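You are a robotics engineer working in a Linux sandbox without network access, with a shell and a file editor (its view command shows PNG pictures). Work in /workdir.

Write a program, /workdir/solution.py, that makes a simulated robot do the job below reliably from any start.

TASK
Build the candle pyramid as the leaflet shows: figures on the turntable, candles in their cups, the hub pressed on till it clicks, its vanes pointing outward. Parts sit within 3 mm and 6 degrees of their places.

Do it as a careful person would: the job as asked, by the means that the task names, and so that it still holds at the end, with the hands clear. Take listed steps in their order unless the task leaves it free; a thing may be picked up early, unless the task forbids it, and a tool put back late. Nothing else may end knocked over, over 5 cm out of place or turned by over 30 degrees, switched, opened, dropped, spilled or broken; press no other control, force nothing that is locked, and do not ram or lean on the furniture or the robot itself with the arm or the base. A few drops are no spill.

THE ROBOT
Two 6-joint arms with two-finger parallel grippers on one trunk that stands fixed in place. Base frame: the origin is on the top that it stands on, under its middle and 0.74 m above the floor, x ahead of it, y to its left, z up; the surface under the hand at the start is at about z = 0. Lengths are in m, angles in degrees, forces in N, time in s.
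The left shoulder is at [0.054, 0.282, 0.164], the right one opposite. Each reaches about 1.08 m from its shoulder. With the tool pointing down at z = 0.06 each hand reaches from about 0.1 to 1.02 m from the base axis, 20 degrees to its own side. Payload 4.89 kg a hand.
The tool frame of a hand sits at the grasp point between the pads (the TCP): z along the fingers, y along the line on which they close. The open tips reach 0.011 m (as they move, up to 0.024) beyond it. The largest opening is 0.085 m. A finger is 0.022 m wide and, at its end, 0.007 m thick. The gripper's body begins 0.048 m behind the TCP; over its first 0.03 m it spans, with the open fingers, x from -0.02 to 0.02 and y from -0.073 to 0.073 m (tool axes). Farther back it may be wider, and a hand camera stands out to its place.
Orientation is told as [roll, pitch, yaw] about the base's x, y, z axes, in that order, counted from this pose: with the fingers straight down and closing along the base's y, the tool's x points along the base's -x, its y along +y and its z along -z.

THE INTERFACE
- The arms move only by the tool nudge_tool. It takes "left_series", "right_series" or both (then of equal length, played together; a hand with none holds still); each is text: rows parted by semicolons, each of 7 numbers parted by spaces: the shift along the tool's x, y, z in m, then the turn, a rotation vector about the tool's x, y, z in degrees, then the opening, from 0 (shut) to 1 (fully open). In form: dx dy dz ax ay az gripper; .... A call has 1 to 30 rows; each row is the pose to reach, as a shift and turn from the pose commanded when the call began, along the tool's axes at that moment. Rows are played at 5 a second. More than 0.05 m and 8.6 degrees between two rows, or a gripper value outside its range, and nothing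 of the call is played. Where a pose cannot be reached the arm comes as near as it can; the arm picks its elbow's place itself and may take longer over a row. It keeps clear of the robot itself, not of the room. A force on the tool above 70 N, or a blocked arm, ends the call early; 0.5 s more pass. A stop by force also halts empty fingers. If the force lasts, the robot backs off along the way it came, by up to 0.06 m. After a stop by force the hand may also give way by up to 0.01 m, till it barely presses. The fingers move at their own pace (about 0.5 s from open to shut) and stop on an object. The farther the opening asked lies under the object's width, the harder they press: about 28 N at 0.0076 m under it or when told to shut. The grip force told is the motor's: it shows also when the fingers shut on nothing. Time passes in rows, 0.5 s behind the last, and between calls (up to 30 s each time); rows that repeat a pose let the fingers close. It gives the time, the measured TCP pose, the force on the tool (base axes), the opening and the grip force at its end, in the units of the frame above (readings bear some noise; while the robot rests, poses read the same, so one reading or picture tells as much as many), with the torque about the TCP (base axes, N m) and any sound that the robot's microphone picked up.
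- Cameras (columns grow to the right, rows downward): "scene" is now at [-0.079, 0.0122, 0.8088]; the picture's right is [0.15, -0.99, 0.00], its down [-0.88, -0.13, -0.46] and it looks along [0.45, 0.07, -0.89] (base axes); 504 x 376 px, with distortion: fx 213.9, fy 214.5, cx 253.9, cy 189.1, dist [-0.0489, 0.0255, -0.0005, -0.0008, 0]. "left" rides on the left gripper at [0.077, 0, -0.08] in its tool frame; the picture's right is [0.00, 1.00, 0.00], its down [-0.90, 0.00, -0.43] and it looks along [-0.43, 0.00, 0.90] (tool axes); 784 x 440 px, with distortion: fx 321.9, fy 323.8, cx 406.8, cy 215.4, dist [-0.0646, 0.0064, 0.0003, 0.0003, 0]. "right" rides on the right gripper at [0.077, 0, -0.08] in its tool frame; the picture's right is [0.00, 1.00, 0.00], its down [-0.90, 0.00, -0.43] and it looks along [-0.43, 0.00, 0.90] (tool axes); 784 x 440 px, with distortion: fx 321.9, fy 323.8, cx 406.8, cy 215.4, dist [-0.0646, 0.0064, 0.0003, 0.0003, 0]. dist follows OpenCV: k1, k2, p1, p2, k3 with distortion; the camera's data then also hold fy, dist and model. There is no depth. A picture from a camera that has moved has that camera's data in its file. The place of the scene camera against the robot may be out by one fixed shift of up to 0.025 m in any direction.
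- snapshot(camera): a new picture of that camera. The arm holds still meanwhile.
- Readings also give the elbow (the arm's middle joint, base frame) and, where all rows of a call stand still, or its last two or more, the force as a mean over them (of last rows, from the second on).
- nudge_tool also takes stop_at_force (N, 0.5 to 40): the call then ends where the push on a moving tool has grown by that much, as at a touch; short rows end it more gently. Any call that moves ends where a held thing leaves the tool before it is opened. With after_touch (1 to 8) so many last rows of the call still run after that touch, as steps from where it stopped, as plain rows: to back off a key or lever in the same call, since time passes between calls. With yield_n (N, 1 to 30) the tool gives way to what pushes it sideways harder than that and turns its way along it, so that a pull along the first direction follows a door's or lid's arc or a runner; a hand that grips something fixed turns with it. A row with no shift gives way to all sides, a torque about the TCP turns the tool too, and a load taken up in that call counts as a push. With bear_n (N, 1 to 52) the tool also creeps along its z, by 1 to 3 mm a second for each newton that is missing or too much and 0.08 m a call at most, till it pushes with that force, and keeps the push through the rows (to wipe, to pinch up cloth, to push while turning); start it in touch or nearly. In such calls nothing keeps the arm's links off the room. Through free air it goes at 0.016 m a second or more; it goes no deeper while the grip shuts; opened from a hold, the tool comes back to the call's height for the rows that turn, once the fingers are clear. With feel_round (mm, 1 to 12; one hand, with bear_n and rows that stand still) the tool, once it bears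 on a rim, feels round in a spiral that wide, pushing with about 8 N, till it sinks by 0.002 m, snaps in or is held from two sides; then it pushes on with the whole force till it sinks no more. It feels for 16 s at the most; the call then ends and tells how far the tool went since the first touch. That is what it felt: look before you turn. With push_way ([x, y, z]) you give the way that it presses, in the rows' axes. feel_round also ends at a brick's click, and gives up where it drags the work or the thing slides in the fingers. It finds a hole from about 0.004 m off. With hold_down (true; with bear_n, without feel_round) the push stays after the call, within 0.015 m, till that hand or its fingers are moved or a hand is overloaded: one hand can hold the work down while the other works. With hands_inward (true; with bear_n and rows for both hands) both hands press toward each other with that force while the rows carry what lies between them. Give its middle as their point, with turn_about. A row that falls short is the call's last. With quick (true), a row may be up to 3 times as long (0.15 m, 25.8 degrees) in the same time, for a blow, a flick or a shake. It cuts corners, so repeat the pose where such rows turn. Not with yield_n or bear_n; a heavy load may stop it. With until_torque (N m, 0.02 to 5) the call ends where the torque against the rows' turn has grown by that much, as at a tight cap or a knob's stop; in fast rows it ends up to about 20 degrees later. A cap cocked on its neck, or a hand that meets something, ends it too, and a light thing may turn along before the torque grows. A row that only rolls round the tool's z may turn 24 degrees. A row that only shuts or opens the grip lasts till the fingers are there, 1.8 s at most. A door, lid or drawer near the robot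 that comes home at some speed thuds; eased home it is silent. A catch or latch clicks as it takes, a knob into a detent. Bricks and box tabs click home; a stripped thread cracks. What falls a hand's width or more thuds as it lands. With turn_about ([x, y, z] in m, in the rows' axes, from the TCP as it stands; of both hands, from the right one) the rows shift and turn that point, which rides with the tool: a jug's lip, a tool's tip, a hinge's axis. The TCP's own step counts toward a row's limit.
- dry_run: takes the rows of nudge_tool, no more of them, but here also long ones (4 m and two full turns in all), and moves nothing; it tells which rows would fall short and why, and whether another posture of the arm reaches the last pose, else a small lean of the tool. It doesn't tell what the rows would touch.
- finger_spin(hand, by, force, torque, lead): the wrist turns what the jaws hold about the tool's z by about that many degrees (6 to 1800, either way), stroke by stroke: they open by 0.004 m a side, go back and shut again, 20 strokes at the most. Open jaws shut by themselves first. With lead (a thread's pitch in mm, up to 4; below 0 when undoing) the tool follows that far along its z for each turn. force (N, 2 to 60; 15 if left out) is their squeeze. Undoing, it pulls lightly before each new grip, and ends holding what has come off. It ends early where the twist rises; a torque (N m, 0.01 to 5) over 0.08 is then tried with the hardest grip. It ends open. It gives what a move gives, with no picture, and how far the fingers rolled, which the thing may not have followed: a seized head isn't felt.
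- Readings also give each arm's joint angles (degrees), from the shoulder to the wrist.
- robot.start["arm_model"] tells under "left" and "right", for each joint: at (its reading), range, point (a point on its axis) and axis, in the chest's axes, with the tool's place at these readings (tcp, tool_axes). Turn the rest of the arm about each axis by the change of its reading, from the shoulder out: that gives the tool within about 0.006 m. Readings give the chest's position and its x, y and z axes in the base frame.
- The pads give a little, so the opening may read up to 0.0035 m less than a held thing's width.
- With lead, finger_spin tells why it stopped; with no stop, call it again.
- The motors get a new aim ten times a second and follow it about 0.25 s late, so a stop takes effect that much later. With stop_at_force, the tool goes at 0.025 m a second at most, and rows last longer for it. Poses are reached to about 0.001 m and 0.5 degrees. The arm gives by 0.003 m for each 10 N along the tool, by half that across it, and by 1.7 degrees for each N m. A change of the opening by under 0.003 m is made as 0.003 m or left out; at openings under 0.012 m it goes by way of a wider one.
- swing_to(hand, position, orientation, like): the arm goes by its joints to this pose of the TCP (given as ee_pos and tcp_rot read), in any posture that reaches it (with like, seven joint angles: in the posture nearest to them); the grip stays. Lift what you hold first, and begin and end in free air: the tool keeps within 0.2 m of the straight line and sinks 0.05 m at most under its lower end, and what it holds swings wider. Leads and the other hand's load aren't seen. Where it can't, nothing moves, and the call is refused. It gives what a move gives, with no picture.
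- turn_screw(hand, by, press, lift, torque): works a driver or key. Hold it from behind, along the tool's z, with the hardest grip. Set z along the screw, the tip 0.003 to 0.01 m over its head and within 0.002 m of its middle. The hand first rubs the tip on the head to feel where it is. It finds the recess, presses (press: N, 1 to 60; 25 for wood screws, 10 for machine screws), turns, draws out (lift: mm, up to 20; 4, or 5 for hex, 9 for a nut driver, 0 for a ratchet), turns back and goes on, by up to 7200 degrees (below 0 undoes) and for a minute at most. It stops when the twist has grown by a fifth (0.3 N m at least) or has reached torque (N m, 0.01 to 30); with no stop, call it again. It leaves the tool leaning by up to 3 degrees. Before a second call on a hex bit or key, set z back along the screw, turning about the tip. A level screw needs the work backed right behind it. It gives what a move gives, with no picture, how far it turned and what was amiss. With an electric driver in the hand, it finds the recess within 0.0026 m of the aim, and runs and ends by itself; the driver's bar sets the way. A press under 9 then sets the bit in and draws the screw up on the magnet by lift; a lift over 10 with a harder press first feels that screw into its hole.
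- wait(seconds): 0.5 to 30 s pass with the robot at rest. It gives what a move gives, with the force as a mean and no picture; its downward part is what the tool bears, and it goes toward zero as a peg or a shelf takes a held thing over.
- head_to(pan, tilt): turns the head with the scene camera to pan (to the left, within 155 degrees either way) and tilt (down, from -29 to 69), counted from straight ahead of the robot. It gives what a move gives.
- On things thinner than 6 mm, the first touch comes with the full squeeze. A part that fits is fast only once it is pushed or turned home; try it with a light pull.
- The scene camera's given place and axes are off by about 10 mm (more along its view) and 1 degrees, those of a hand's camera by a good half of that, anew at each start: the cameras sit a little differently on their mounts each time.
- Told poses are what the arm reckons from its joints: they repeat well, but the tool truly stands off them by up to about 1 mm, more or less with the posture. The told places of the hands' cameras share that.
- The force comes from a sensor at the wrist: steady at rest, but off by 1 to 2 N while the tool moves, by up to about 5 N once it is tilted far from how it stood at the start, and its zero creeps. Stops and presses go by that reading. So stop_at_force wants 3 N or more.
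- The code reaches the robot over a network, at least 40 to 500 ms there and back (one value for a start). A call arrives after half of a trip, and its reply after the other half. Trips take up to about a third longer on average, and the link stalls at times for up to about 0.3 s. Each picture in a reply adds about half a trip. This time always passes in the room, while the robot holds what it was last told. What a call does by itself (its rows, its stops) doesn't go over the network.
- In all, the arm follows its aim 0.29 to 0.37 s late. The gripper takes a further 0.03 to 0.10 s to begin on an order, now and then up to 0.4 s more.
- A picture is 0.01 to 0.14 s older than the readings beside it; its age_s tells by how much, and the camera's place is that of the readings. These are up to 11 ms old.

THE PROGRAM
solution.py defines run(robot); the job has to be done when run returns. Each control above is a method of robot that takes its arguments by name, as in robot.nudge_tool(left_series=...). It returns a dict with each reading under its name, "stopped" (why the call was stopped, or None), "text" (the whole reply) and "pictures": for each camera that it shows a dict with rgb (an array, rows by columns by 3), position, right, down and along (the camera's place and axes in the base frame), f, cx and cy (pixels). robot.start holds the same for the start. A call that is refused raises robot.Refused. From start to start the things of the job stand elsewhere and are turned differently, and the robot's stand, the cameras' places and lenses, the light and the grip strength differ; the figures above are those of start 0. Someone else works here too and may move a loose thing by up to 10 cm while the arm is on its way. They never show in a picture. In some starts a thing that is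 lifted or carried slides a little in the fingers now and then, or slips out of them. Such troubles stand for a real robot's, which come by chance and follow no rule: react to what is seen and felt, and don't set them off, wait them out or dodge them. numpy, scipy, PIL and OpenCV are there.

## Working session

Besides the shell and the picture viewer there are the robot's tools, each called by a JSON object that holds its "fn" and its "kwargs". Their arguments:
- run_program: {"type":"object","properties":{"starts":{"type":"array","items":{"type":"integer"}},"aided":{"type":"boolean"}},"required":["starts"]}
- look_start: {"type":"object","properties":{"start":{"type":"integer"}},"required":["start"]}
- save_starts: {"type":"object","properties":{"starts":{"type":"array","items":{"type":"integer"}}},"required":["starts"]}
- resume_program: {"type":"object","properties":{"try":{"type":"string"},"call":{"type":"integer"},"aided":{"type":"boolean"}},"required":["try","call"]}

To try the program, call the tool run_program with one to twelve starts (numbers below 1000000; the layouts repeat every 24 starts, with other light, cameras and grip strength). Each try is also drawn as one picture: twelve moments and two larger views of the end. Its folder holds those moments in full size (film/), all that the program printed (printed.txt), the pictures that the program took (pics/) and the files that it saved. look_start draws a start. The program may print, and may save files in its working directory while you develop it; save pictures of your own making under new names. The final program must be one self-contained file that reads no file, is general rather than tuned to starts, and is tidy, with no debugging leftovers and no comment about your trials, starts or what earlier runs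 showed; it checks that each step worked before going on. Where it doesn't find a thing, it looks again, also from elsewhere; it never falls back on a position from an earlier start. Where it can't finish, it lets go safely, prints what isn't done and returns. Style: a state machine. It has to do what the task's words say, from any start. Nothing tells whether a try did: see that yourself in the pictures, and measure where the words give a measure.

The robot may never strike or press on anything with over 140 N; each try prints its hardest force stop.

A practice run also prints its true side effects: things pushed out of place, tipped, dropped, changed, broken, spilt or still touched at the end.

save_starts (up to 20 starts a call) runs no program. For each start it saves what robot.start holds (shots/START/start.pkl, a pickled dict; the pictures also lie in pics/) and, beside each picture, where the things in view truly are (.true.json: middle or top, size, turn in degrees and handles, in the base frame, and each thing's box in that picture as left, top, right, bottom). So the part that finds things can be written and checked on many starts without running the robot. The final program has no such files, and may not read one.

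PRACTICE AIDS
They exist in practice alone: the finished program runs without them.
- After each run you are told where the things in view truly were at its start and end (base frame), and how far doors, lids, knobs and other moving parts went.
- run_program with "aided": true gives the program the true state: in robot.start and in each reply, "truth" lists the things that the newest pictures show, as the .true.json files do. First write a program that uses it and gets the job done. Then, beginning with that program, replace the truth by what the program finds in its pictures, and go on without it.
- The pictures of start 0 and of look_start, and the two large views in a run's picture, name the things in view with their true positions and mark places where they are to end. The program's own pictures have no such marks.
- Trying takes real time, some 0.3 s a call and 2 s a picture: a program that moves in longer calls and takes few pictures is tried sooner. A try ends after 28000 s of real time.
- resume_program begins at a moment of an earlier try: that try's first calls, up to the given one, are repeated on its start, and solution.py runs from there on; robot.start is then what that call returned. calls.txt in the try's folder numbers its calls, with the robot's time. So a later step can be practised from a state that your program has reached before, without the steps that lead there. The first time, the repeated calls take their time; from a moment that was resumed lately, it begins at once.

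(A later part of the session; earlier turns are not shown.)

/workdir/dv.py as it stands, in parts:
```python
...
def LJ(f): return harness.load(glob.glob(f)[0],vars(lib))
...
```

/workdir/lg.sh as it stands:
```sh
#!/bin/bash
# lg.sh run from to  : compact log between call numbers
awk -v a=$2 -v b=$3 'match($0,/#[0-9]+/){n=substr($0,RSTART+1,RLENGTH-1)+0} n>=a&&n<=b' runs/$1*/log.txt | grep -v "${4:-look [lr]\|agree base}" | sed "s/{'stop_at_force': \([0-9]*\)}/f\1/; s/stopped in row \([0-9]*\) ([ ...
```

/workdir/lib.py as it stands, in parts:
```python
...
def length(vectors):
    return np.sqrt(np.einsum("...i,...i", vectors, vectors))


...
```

```bash
cd /workdir && cat harness.py; cat dv.py; cat tips.py; ls runs | tail -30
```

```text
"""dev wrapper: logs, pickles shots and the job's state"""
import pickle,io,time,glob,os,sys,traceback,json
import numpy as np
np.set_printoptions(suppress=True)
def pp(T):
    return f"[{T[0,3]*1e3:.1f} {T[1,3]*1e3:.1f} {T[2,3]*1e3:.1f}] yaw {np.degrees(np.arctan2(T[1,0],T[0,0])):.1f} tilt {np.degrees(np.arccos(np.clip(abs(T[2,2]),0,1))):.1f}"
def kinds(G): return {v.name:v for v in G.values() if isinstance(v,G['Kind'])}
def dumps(obj,G):
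    K=kinds(G); HK={id(k):(w,i) for w in range(86) for i,k in enumerate(G['hand_kinds'](w))}
    class P(pickle.Pickler):
        def persistent_id(s,o):
            if isinstance(o,G['Kind']): return ('hand',)+HK[id(o)] if id(o) in HK else ('kind',o.name)
            if isinstance(o,Proxy): return ('robot',)
            if isinstance(o,G['State']): return ('state',o.name)
            if isinstance(o,type) and G.get(o.__name__) is o and o.__module__==G['Kind'].__module__: return ('class',o.__name__)
    b=io.BytesIO(); P(b).dump(obj); return b.getvalue()
def load(f,G,robot=None):
    K=kinds(G)
    class U(pickle.Unpickler):
        def persistent_load(s,p):
            return {'hand':lambda:G['hand_kinds'](p[1])[p[2]],'kind':lambda:K[p[1]],'robot':lambda:robot,'state':lambda:G['State'][p[1]],'class':lambda:G[p[1]]}[p[0]]()
    return U(open(f,'rb')).load()
class Proxy:
    def __init__(s,r,log): s.r=r; s.start=r.start; s.Refused=r.Refused; s.n=0; s.log=log; s.truth=None
    def __getattr__(s,name):
        def call(**kw):
            t=time.time(); r=getattr(s.r,name)(**kw); s.n+=1; s.last=r
            if name=='nudge_tool':
                side='left' if 'left_series' in kw else 'right'
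                extra={k:v for k,v in r.items() if not k.startswith(('left_','right_','chest','head','left j','right j','stopped in')) and k not in('t','text','stopped','pictures','truth')}
                s.log(f"    #{s.n} {side[0]} {kw[side+'_series'].count(';')+1}r",{k:v for k,v in kw.items() if 'series' not in k} or '',f"t{r['t']}",r[side+'_ee_pos'],'F',r[side+'_contact_force'],'w',r[side+'_grip_width'],(r['stopped'] or '')[:110],extra or '',f'({time.time()-t:.1f}s)')
            if name=='dry_run' and 'short' in r['text']: s.log(f'    #{s.n} dry',r['text'][:200])
            return r
        return call
def drive(robot,G,resume=None,stop=None):
    f=open('log.txt','w'); t0=time.time()
    def log(*a): print(*a,file=f,flush=True)
    P=Proxy(robot,log); G['print']=lambda *a:(log('PRINT',*a),print(*a)); G['_log']=log
    if resume: job=load(resume,G,P); P.n=int(os.path.basename(resume).split('_')[1])
    else: job=G['Job'](P)
    os.makedirs('d',exist_ok=True)
    look=G['Cell'].look
    def look2(cell,arm):
        aim=arm.aim; s=look(cell,arm); s.n=P.n
        open(f'shot_{P.n:04d}.pkl','wb').write(dumps(dict(picture=P.last['pictures'][arm.side],mount=arm.mount,table=arm.table,hands=s.hands,job=job,side=arm.side,truth=P.last.get('truth')),G))
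        log(f'    #{P.n} look {arm.side[0]}',pp(arm.pose),'off aim',np.round((arm.pose-aim)[:3,3]*1e3,1)); return s
    G['Cell'].look=look2
    agree=G['agreement']
    def agree2(thing,shots,others,**k):
        a=agree(thing,shots,others,**k); who=[sys._getframe(i).f_code.co_name for i in (1,2,3)]
        if not {'search','calibrate','best_agreeing','find_spin'}&set(who) and not (k and a>0.6): log(f'      agree {thing.kind.name} {a:.2f}',pp(thing.pose))
        return a
    G['agreement']=agree2
    measure=G['Job'].measure
    def measure2(job,*a,**k):
        old=job.part.local; measure(job,*a,**k); seat=job.step.seat_for(job.cell,job.part); d=G['difference'](seat,job.part.pose); h=G['difference'](old,job.part.local)
        log('      off seat',np.round(d[:3]*1e3,2),np.round(np.degrees(d[3:]),1),'change',np.round(h[:3]*1e3,1),np.round(np.degrees(h[3:]),1)); return seat
    G['Job'].measure=measure2
    for arm in job.cell.arms: arm.reply={k:v for k,v in arm.reply.items() if k not in('pictures','arm_model')}
    try:
        while job.state.name!='DONE':
            open(f'job_{P.n:04d}_{job.state.name}.pkl','wb').write(dumps(job,G))
            log(f'{job.state.name} #{P.n} {job.step.kind.name if job.step else ""} real {time.time()-t0:.0f} cpu {time.process_time():.0f}')
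            if stop and stop(job): break
            job.advance()
    except Exception:
        log(traceback.format_exc()); print(traceback.format_exc()[-900:])
    print('done',sum(bool(s.part) for s in job.steps),'calls',P.n,f'real {time.time()-t0:.0f} cpu {time.process_time():.0f}')
import pickle,glob,time,sys
from lib import *
import lib
np.set_printoptions(suppress=True,precision=4,linewidth=200)
def mount0(side):
    x=np.load('/workdir/cal0.npy'); m=x[:6] if side=='left' else x[6:12]
    return motion(m,np.zeros(3))
def raw(f):
    d=pickle.load(open(f,'rb')); side=list(d['pictures'])[0]; return d,side,d['pictures'][side]
_T={}
def ld(f,mount=None,table=None):
    d,side,p=raw(f)
    if mount is None: mount=mount0(side)
    if table is None:
        if side not in _T: _T[side]=table_tint(raw(sorted(glob.glob(f'/workdir/runs/005_start0/base_{side}*.pkl'))[0])[2]['rgb'])
        table=_T[side]
    s=Shot(p,mount,table,[]); s.rgb=p['rgb']; s.d=d; s.side=side; return s
def save(im,f='/workdir/v/m.png'): cv2.imwrite(f,np.ascontiguousarray(im[...,::-1]))
def hs(l):
    h=max(i.shape[0] for i in l); return np.hstack([np.pad(i,((0,h-i.shape[0]),(0,4),(0,0))) for i in l])
def vs(l):
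    h=max(i.shape[1] for i in l); return np.vstack([np.pad(i,((0,4),(0,h-i.shape[1]),(0,0))) for i in l])
def overlay(shot,things,others=(),scale=3,box=None,pad=15,found=True,size=None):
    E=[Edges(shot,t,others,2) for t in things]
    P=[shot.project(apply(e.thing.pose,e.points)) for e in E]
    A=np.concatenate(P+[np.zeros((0,2))])
    if box is None: box=[*np.maximum(A.min(0)-pad,0).astype(int),*np.minimum(A.max(0)+pad,shot.size).astype(int)] if len(A) else [0,0,*shot.size]
    if size: scale=min(size[0]/(box[2]-box[0]),size[1]/(box[3]-box[1]))
    rgb=getattr(shot,'rgb',None)
    if rgb is None: rgb=shot.image.clip(0,255).astype(np.uint8)
    im=cv2.resize(rgb[box[1]:box[3],box[0]:box[2]],None,fx=scale,fy=scale,interpolation=cv2.INTER_CUBIC)
    f=lambda p:tuple(int(round(v)) for v in (p-box[:2]+0.5)*scale-0.5)
    for e,p in zip(E,P):
        for a,b,w,g in zip(p,e.found,e.weights,e.agreement):
            cv2.circle(im,f(a),1 if scale>2 else 0,(0,255,255) if g>0.5 else (255,0,255),-1)
    return np.ascontiguousarray(im[::-1,::-1])
def pp(T):
    return f"[{T[0,3]*1e3:.1f} {T[1,3]*1e3:.1f} {T[2,3]*1e3:.1f}] yaw {heading(T):.1f} tilt {angle_between(T[:3,2],UP):.1f}"
def ortho(s,o,ax,ay,w,h,res,step=0.01):
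    X,Y=np.meshgrid(np.arange(-w,w,res),np.arange(h[1],h[0],-res))
    uv=s.project(np.array(o)+X[...,None]*np.array(ax)+Y[...,None]*np.array(ay))
    im=sample(s.rgb,uv).copy(); ov=im.copy()
    for k in np.arange(-int(w/step),int(w/step)+1):
        u=int(round((k*step+w)/res)); cv2.line(ov,(u,0),(u,9999),(0,255,255),1); cv2.putText(im,str(int(round(k*step*1000))),(u+1,10),0,0.33,(255,255,0))
    for k in np.arange(int(h[0]/step),int(h[1]/step)+1):
        v=int(round((h[1]-k*step)/res)); cv2.line(ov,(0,v),(9999,v),(0,255,255),1); cv2.putText(im,str(int(round(k*step*1000))),(1,v-1),0,0.33,(255,255,0))
    return cv2.addWeighted(im,0.85,ov,0.15,0)
import harness
def LJ(f): return harness.load(glob.glob(f)[0],vars(lib))
def LS(f):
    d=LJ(f); s=Shot(d['picture'],d['mount'],d['table'],d['hands']); s.rgb=d['picture']['rgb']; s.job=d['job']; s.side=d['side']; s.truth=d['truth']; return s
def byname(job): 
    for t in job.cell.things: print(t.kind.name,pp(t.pose))
def survey_shots(run):
    job=LJ(f'runs/{run}*/job_*CHOOSE.pkl') if 0 else harness.load(sorted(glob.glob(f'runs/{run}/job_*CHOOSE.pkl'))[0],vars(lib))
    n=sorted(glob.glob(f'runs/{run}/job_*CHOOSE.pkl'))[0].split('_')[-2]
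    S=[LS(f) for f in sorted(glob.glob(f'runs/{run}/shot_*.pkl')) if f[-8:-4]<=n]
    for s in S: s.pose=s.told@job.cell.arms[s.side=='left'].mount
    return job,S
def pairs(run):
    """(job after, two shots) for every two-view measurement"""
    fs=sorted(glob.glob(f'runs/{run}*/shot_*.pkl')); N=[int(f[-8:-4]) for f in fs]
    for i in range(len(fs)-1):
        if N[i+1]==N[i]+1: yield N[i],fs[i],fs[i+1]
def pair(run,n,fit=True):
    S=[LS(f'runs/{run}*/shot_{k:04d}.pkl') for k in (n,n+1)]; j=S[1].job; c=j.cell
    if fit:
        G=[t for t in c.things if t.rides_on(c.all(BASE)[0]) and t is not j.part]
        Fit([([s],CAMERA_PLAY) for s in S]+[([t],PLAY.get(t.kind,doubt(.5,.5,1,1))) for t in G]+[([j.part],LOOSE)]).run(G+[j.part],S,c.things,(6,4,2.5,1.5,1.5))
    return j,S
def zoom(s,things,others,at,r,size=380):
    c=s.project(at); r=int(r/length(s.local(at))*322); box=[max(0,int(c[0])-r),max(0,int(c[1])-r),min(784,int(c[0])+r),min(440,int(c[1])+r)]
    return overlay(s,things,others,box=box,size=(size,size))
from dv import *
def show(run,lo,hi):
  for f in sorted(glob.glob(f'runs/{run}/job_*.pkl')):
    n=int(f.split('job_')[1][:4])
    if not lo<=n<=hi: continue
    j=LJ(f); c=j.cell
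    if not j.step or j.step.kind not in (POST,CROSSBAR) or j.state.name not in ('INSERT','RELEASE','CHOOSE','RECOVER'): continue
    B=inverse(c.base.pose); tip=lambda t:np.round(1e3*point(B@t.pose,t.kind.corners.max(0)*UP),1)
    o=[tip(t) for t in c.all(POST)+c.all(TURNTABLE) if t.host]
    h=''
    if j.step.kind is CROSSBAR and j.part.kind is CROSSBAR: h=[np.round(1e3*point(B@j.part.pose,[x,0,0]),1)[:2] for x in (-.072,.072)]
    print(n,j.state.name[:3],j.step.kind.name[:4],*o,'|',*h)
for a in sys.argv[1:]:
    run,lo,hi=a.split(':'); print(run); show(run,int(lo),int(hi))
020_start29
020_start30
020_start31
020_start32
020_start33
020_start34
020_start35
021_start24
021_start26
021_start28
021_start36
021_start37
021_start38
021_start39
021_start40
022_start41
022_start42
022_start43
022_start44
022_start45
022_start46
022_start47
023_start0
024_start0
025_start48
025_start49
025_start53
025_start54
025_start55
025_start68
```

```bash
cd /workdir && for r in 48 49 53 54; do grep -n "crossbar real" runs/025_start$r/log.txt | head -5 | tr '\n' ';'; echo; done; ./lg.sh 025_start53 $(grep "LINE_UP.*crossbar" runs/025_start53/log.txt | head -1 | sed 's/.*#\([0-9]*\).*/\1/') 999 | head -70
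```

```text
300:APPROACH #237 crossbar real 474 cpu 56;305:GRIP #244 crossbar real 482 cpu 56;314:CARRY #250 crossbar real 489 cpu 56;319:LINE_UP #256 crossbar real 502 cpu 58;365:INSERT #283 crossbar real 545 cpu 64;
266:APPROACH #207 crossbar real 456 cpu 52;271:GRIP #214 crossbar real 464 cpu 52;280:CARRY #220 crossbar real 471 cpu 53;284:LINE_UP #225 crossbar real 482 cpu 54;330:INSERT #252 crossbar real 526 cpu 60;
277:APPROACH #217 crossbar real 477 cpu 61;282:GRIP #224 crossbar real 486 cpu 61;291:CARRY #230 crossbar real 494 cpu 61;296:LINE_UP #236 crossbar real 506 cpu 62;322:INSERT #251 crossbar real 532 cpu 66;
251:APPROACH #199 crossbar real 430 cpu 58;256:GRIP #206 crossbar real 438 cpu 58;265:CARRY #212 crossbar real 445 cpu 58;269:LINE_UP #217 crossbar real 456 cpu 59;295:INSERT #232 crossbar real 481 cpu 63;
#236 l 28r  t528.4 [0.3517, -0.0837, 0.2865] F [0.3, -0.1, -0.7] w 0.0853   
LINE_UP #236 crossbar real 506 cpu 62
agree crossbar 0.73 [225.7 -81.6 239.4] yaw 87.8 tilt 0.2
off seat [ 0.42  1.73 69.41] [-0.2 -0.2 -0. ] change [0.6 0.4 0.3] [-0.1 -0.2 -0.1]
#239 r 8r f4 t532.2 [0.2237, -0.0839, 0.2457] F [0.6, -0.2, 0.5] w 0.0248   
agree crossbar 0.68 [225.4 -83.0 218.8] yaw 87.8 tilt 0.3
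off seat [ 0.19  0.37 48.89] [-0.3  0.   0. ] change [ 0.3  0.1 -0.1] [ 0.1 -0.2  0. ]
#242 r 4r f4 t535.3 [0.2228, -0.0837, 0.2456] F [0.3, 0.2, 0.1] w 0.0248   
agree crossbar 0.73 [224.5 -83.1 218.7] yaw 87.8 tilt 0.3
off seat [-0.79  0.37 48.75] [-0.2 -0.  -0. ] change [-0.4 -0.1 -0.2] [-0.   0.1  0. ]
#245 r 30r f4 t543.6 [0.2237, -0.084, 0.2172] F [-0.2, -0.3, 0.4] w 0.0248   
#246 r 4r f4 t545.3 [0.2238, -0.084, 0.2152] F [0.0, 0.5, 0.3] w 0.0248   
agree crossbar 0.78 [225.4 -83.5 188.2] yaw 87.3 tilt 0.4
off seat [ 0.08  0.05 18.3 ] [ 0.3 -0.2 -0.5] change [-0.2  0.   0.2] [-0.1  0.1 -0. ]
#249 r 4r f4 t548.4 [0.223, -0.0837, 0.2157] F [-0.2, 0.0, 1.0] w 0.0248   
agree crossbar 0.76 [224.3 -83.5 188.9] yaw 86.8 tilt 0.2
off seat [-1.1   0.15 18.98] [-0.1  0.1 -1. ] change [ 0.  -0.1  0.1] [-0.2 -0.1  0. ]
INSERT #251 crossbar real 532 cpu 66
#252 r 26r f4 t553.2 [0.2231, -0.0835, 0.2081] F [0.6, -0.2, 1.2] w 0.0248 FSTOP 13 
#253 r 19r f10 t555.5 [0.223, -0.0837, 0.2073] F [0.3, 0.6, 0.7] w 0.0248 FSTOP 8 
agree crossbar 0.59 [224.6 -83.0 181.2] yaw 86.7 tilt 4.2
off seat [-0.81  0.6  11.27] [-4.2  0.6 -1.1] change [ 0.   0.  -0.8] [ 0.4 -4.5  0.2]
#256 r 4r f8 t558.5 [0.2227, -0.0837, 0.2155] F [0.3, 0.3, -2.2] w 0.0248   
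LINE_UP #256 crossbar real 544 cpu 67
agree turntable 0.44 [225.6 -83.8 16.6] yaw 91.6 tilt 0.5
agree snowman 0.54 [258.6 -83.5 44.4] yaw 59.8 tilt 2.9
agree crossbar 0.74 [224.3 -83.7 188.6] yaw 86.7 tilt 5.2
off seat [-1.29  0.01 18.65] [-5.1  0.7 -1.1] change [-0.4 -0.   0.8] [-0.1 -0.4 -0. ]
#259 r 10r f4 t562.7 [0.2223, -0.0867, 0.2463] F [0.5, -0.6, -0.2] w 0.0248   
agree crossbar 0.77 [224.3 -84.9 219.7] yaw 87.8 tilt 0.4
off seat [-1.04 -1.15 49.72] [-0.4 -0.1 -0. ] change [-0.3  0.2 -0.2] [-0.  0.  0.]
#262 r 4r f4 t565.6 [0.2226, -0.086, 0.2448] F [0.9, -0.3, 0.3] w 0.0248   
agree crossbar 0.76 [224.4 -83.7 218.4] yaw 87.8 tilt 0.4
off seat [-1.    0.09 48.44] [ 0.2  0.4 -0. ] change [ 0.1 -0.1 -0.1] [ 0.1 -0.   0. ]
#265 r 30r f4 t573.8 [0.2225, -0.0857, 0.2168] F [0.2, -0.3, 0.3] w 0.0248   
#266 r 3r f4 t575.2 [0.2224, -0.086, 0.216] F [0.4, -0.5, 0.5] w 0.0248   
agree crossbar 0.76 [224.3 -83.8 189.2] yaw 87.3 tilt 0.5
off seat [-1.04  0.01 19.31] [ 0.1 -0.5 -0.5] change [-0.2  0.2  0. ] [-0.4  0.  -0. ]
INSERT #268 crossbar real 567 cpu 69
#269 r 27r f4 t580.0 [0.2228, -0.0859, 0.2074] F [0.6, 0.5, 0.1] w 0.0248 FSTOP 14 
#270 r 18r f10 t582.1 [0.2231, -0.0857, 0.207] F [0.8, 0.2, 0.1] w 0.0248 FSTOP 7 
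agree crossbar 0.76 [224.8 -84.0 180.3] yaw 87.2 tilt 4.9
off seat [-0.56 -0.2  10.38] [-4.9  0.1 -0.6] change [-0.5 -0.1 -0.2] [ 0.4 -5.1  0.1]
#273 r 4r f8 t585.1 [0.2227, -0.0861, 0.2156] F [0.2, 0.0, -0.9] w 0.0248   
LINE_UP #273 crossbar real 579 cpu 70
agree turntable 0.46 [225.4 -83.8 16.4] yaw 102.7 tilt 0.5
agree snowman 0.55 [257.6 -77.2 44.2] yaw 71.0 tilt 3.0
agree crossbar 0.75 [224.6 -84.6 189.0] yaw 87.3 tilt 5.2
off seat [-0.84 -0.81 19.05] [-5.2 -0.  -0.5] change [-0.   0.2  0.3] [-0.3  0.  -0.1]
#276 r 9r f4 t589.1 [0.2219, -0.0887, 0.2456] F [0.6, -0.4, 0.2] w 0.0248   
agree crossbar 0.77 [224.0 -85.1 219.5] yaw 87.3 tilt 0.2
off seat [-1.36 -1.25 49.54] [ 0.1  0.1 -0.5] change [ 0.1  0.  -0.2] [0. 0. 0.]
#279 r 4r f4 t592.1 [0.2234, -0.0882, 0.2455] F [0.8, -0.4, 0.3] w 0.0248   
agree crossbar 0.75 [225.1 -84.3 219.3] yaw 87.8 tilt 0.3
off seat [-0.22 -0.49 49.4 ] [0.1 0.3 0. ] change [-0.1 -0.2  0. ] [0.2 0.  0. ]
#282 r 30r f4 t600.4 [0.222, -0.0875, 0.2166] F [0.5, -0.1, 0.6] w 0.0248   
#283 r 4r f4 t602.0 [0.222, -0.0874, 0.2156] F [0.6, 0.3, 0.2] w 0.0248   
agree crossbar 0.79 [224.0 -83.9 189.5] yaw 87.3 tilt 0.3
off seat [-1.4   0.01 19.61] [-0.  -0.4 -0.5] change [ 0.1 -0.1 -0.1] [-0.2 -0.  -0. ]
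INSERT #285 crossbar real 602 cpu 72
#286 r 27r f4 t607.0 [0.2225, -0.0876, 0.2068] F [0.6, -0.2, 1.2] w 0.0248 FSTOP 14 
#287 r 18r f10 t609.3 [0.2229, -0.0876, 0.2062] F [0.7, 0.4, 1.1] w 0.0248 FSTOP 7 
agree crossbar 0.77 [225.0 -84.5 180.2] yaw 87.3 tilt 5.2
off seat [-0.39 -0.67 10.26] [-5.2  0.1 -0.5] change [-0.6  0.1 -0.5] [ 0.4 -5.2  0.1]
#290 r 4r f8 t612.3 [0.2217, -0.0873, 0.2158] F [0.6, 0.2, -1.0] w 0.0248   
LINE_UP #290 crossbar real 614 cpu 73
agree turntable 0.43 [225.5 -84.0 16.1] yaw 103.0 tilt 0.8
agree snowman 0.55 [257.5 -77.0 44.0] yaw 71.3 tilt 3.0
agree crossbar 0.78 [223.7 -84.0 189.5] yaw 87.3 tilt 5.4
off seat [-1.75 -0.02 19.59] [-5.4  0.1 -0.5] change [0.1 0.  0.4] [-0.1  0.1 -0.1]
```

```bash
cd /workdir && export OMP_NUM_THREADS=1 && cat > t.py <<'E'
from dv import *
for run in ('025_start48','025_start49','025_start53','025_start54','025_start55'):
    last=None
    for f in sorted(glob.glob(f'runs/{run}/shot_*.pkl'))[20:100:3]:
        d=LJ(f); T=d['truth']
        if last is None: print(T[:3] if isinstance(T,list) else T) if run=='025_start48' else 0
        last=1
        break
E
python t.py
```

```text
[{'name': 'pyramid base', 'centre': [0.281, 0.045, 0.017], 'size': [0.192, 0.192, 0.034], 'yaw': 10.0, 'tilt': 0, 'foot_top_z': [0.0, 0.034]}, {'name': 'turntable', 'centre': [0.281, 0.044, 0.137], 'size': [0.104, 0.104, 0.2], 'yaw': -170.0, 'tilt': 0, 'foot_top_z': [0.037, 0.238]}, {'name': 'turned fir', 'centre': [0.176, 0.497, 0.028], 'size': [0.029, 0.029, 0.056], 'yaw': 179.0, 'tilt': 0, 'foot_top_z': [0.0, 0.056]}]
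```

```bash
cd /workdir && export OMP_NUM_THREADS=1 && cat > t.py <<'E'
from dv import *
for run in ('025_start48','025_start49','025_start53','025_start54','025_start55'):
    seen={}
    for f in sorted(glob.glob(f'runs/{run}/shot_*.pkl'))[20:]:
        T=LJ(f)['truth']
        b=[t for t in T if t['name']=='pyramid base']
        if not b: continue
        b=b[0]
        for t in T:
            o=np.array(t['centre'])-b['centre'] if 'centre' in t else np.ones(3)
            if length(o[:2])<0.1 and t is not b:
                k=(tuple(np.round(o*1e3).astype(int).tolist()),t.get('tilt'))
                seen.setdefault(t['name'],collections.Counter())[k]+=1
    print(run)
    for n,c in seen.items(): print('  ',n,[(k,v) for k,v in c.most_common(3) if v>3])
E
python t.py
```

```text
025_start48
   turntable [(((0, 0, 99), 0), 122), (((0, -3, 99), 2), 111), (((0, -2, 99), 1), 97)]
   snowman [(((1, -34, 48), 2), 74), (((1, -34, 47), 2), 62), (((1, -34, 48), 1), 50)]
   turned fir [(((-1, 31, 55), 2), 76), (((-1, 32, 55), 1), 62), (((-1, 33, 54), 0), 62)]
   turned post [(((71, 12, 84), 0), 506), (((-71, -12, 84), 0), 488), (((-71, -12, 103), 0), 6)]
   crossbar [(((0, -4, 177), 1), 24), (((0, -5, 177), 1), 14), (((1, -2, 177), 0), 12)]
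025_start49
   turntable [(((0, 0, 99), 0), 116), (((-3, 0, 99), 2), 72), (((-2, 0, 99), 1), 60)]
   snowman [(((-33, 9, 48), 1), 40), (((-33, 1, 49), 0), 34), (((-32, 9, 49), 0), 30)]
   turned fir [(((30, -10, 55), 2), 48), (((32, -1, 54), 0), 38), (((31, -9, 54), 0), 32)]
   turned post [(((-3, -71, 84), 0), 320), (((3, 72, 84), 0), 296), (((2, 72, 84), 0), 196)]
   crossbar [(((-6, 0, 177), 0), 17), (((-6, 0, 178), 0), 17), (((-4, 0, 178), 0), 16)]
025_start53
   turntable [(((0, 0, 99), 0), 38), (((-1, 0, 99), 0), 26), (((19, 59, 92), 40), 21)]
   snowman [(((33, -1, 49), 0), 24), (((40, 34, 41), 40), 17), (((31, 7, 49), 0), 12)]
   turned fir [(((-33, 0, 54), 0), 26), (((-20, 29, 69), 45), 21), (((-33, -7, 54), 0), 20)]
   turned post [(((2, 72, 84), 0), 87), (((-3, -72, 84), 0), 53), (((-2, -72, 84), 0), 26)]
   crossbar [(((-2, 0, 177), 0), 6), (((-1, 0, 169), 5), 6), (((-2, -1, 178), 0), 4)]
025_start54
   turntable [(((0, 0, 99), 0), 62), (((-1, 0, 99), 1), 24), (((0, -6, 117), 0), 21)]
   snowman [(((33, 0, 49), 0), 56), (((32, 0, 49), 1), 30), (((33, -4, 67), 0), 21)]
   turned fir [(((-33, 1, 54), 0), 56), (((-33, -8, 72), 0), 19), (((-33, 1, 54), 1), 18)]
   turned post [(((-2, -72, 84), 0), 87), (((2, 72, 84), 0), 78), (((-1, -72, 84), 0), 4)]
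   crossbar [(((-2, 0, 177), 0), 8), (((-2, 1, 178), 0), 6), (((-1, 1, 207), 0), 4)]
025_start55
   turntable [(((0, 0, 99), 0), 84), (((1, 1, 99), 0), 58), (((0, 1, 99), 0), 30)]
   snowman [(((1, -32, 49), 0), 76), (((1, -33, 49), 0), 24), (((-3, -32, 49), 0), 22)]
   turned fir [(((0, 33, 54), 0), 105), (((2, 33, 54), 0), 38), (((0, 32, 54), 0), 22)]
   turned post [(((72, -4, 84), 0), 104), (((-71, 5, 84), 0), 100), (((-72, 5, 84), 0), 50)]
   crossbar [(((0, 0, 159), 0), 94), (((0, -1, 159), 0), 20), (((0, -1, 177), 0), 6)]
   small candle [(((-51, 59, 35), 0), 100), (((-58, -51, 35), 0), 100), (((52, -58, 35), 0), 90)]
   fan vane [(((-66, -1, 212), 4), 24), (((67, 2, 211), 4), 16), (((-31, -58, 212), 4), 16)]
```

```bash
cd /workdir && grep -A4 "^CHECK.*vane" runs/025_start55/log.txt | grep "off seat" ; grep -A6 "^CHECK" runs/025_start55/log.txt | grep "off seat\|^CHECK" | cut -c1-150
```

```text
      off seat [ 0.38 -0.27  0.38] [-0.7 -3.6  0. ] change [-0.4 -0.6  0.6] [-2.2 -4.1 -0.9]
      off seat [-0.84  0.13  0.32] [ 0.7  4.4 -0.1] change [ 1.2 -0.1  0.6] [0.2 4.3 0.2]
      off seat [0.93 0.32 0.67] [ 2.3 -3.  -0.4] change [ 0.2 -0.5  0.8] [ 2.7 -2.6 -0.7]
      off seat [-0.47 -0.52  0.31] [-2.9  2.8 -0. ] change [0.9 0.8 0.5] [-3.7  2.8  0. ]
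      off seat [0.06 0.78 0.39] [ 3.2  0.6 -0.1] change [-0.9  0.4  0.8] [3.6 1.4 0.1]
      off seat [ 0.71 -0.5  -0.33] [-3.3 -3.4  0.4] change [-0.4 -0.6  0.6] [-5.3 -1.2  0. ]
CHECK #74 turntable real 234 cpu 31
      off seat [-0.16  0.12 -0.33] [-0.1  0.1 -0.3] change [-0.  -0.1  0. ] [-0.2 -0.  -0. ]
CHECK #107 snowman real 317 cpu 40
      off seat [ 0.31  0.1  -0.21] [ 0.1 -0.2 -0. ] change [ 0.1 -0.2 -0.2] [ 1.3 -0.3  0.5]
CHECK #140 fir real 376 cpu 46
      off seat [ 0.27  0.01 -0.36] [ 0.1 -0.4 -0. ] change [ 0.   0.2 -0.4] [-1.6 -0.4  0.1]
CHECK #173 post real 430 cpu 52
      off seat [0.12 0.11 0.02] [-0.2  0.   0. ] change [ 0.1  0.  -0.1] [-0.1 -0.1 -0.1]
CHECK #206 post real 483 cpu 58
      off seat [-0.03  0.23 -0.44] [-0.2  0.   0. ] change [ 0.  -0.1 -0.4] [-0.4  0.1  0. ]
CHECK #309 crossbar real 686 cpu 78
      off seat [0.06 0.03 0.37] [-0.  -0.   0.1] change [-0.2  0.4 -0.1] [-0.3  0.1 -0.5]
CHECK #341 candle real 745 cpu 87
      off seat [-0.36 -0.24 -0.72] [-0.2 -0.2  0. ] change [ 0.   0.1 -0.1] [ 0.1 -0.2  0.6]
CHECK #371 candle real 801 cpu 95
      off seat [-0.06 -0.07 -0.75] [ 0.1  0.1 -0. ] change [-0.1 -0.1 -0.3] [-0.   0.5  0.3]
CHECK #402 candle real 859 cpu 104
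      off seat [-0.07 -0.09 -0.82] [-0.   0.3 -0. ] change [-0.3  0.1 -0.3] [-0.   0.4  0.6]
CHECK #432 candle real 914 cpu 110
      off seat [ 0.48 -0.11 -0.28] [ 0.3 -0.3 -0. ] change [-0.2  0.2  0.2] [0.5 0.1 1. ]
CHECK #470 hub real 982 cpu 117
      off seat [0.32 1.03 0.85] [-0.7  0.6 -0.1] change [-0.2 -0.3 -1.1] [-0.1  0.6 -0.1]
CHECK #500 vane real 1050 cpu 130
      off seat [ 0.38 -0.27  0.38] [-0.7 -3.6  0. ] change [-0.4 -0.6  0.6] [-2.2 -4.1 -0.9]
CHECK #529 vane real 1102 cpu 138
      off seat [-0.84  0.13  0.32] [ 0.7  4.4 -0.1] change [ 1.2 -0.1  0.6] [0.2 4.3 0.2]
CHECK #558 vane real 1155 cpu 145
      off seat [0.93 0.32 0.67] [ 2.3 -3.  -0.4] change [ 0.2 -0.5  0.8] [ 2.7 -2.6 -0.7]
CHECK #588 vane real 1209 cpu 152
      off seat [-0.47 -0.52  0.31] [-2.9  2.8 -0. ] change [0.9 0.8 0.5] [-3.7  2.8  0. ]
CHECK #617 vane real 1259 cpu 158
      off seat [0.06 0.78 0.39] [ 3.2  0.6 -0.1] change [-0.9  0.4  0.8] [3.6 1.4 0.1]
CHECK #647 vane real 1314 cpu 164
      off seat [ 0.71 -0.5  -0.33] [-3.3 -3.4  0.4] change [-0.4 -0.6  0.6] [-5.3 -1.2  0. ]
```

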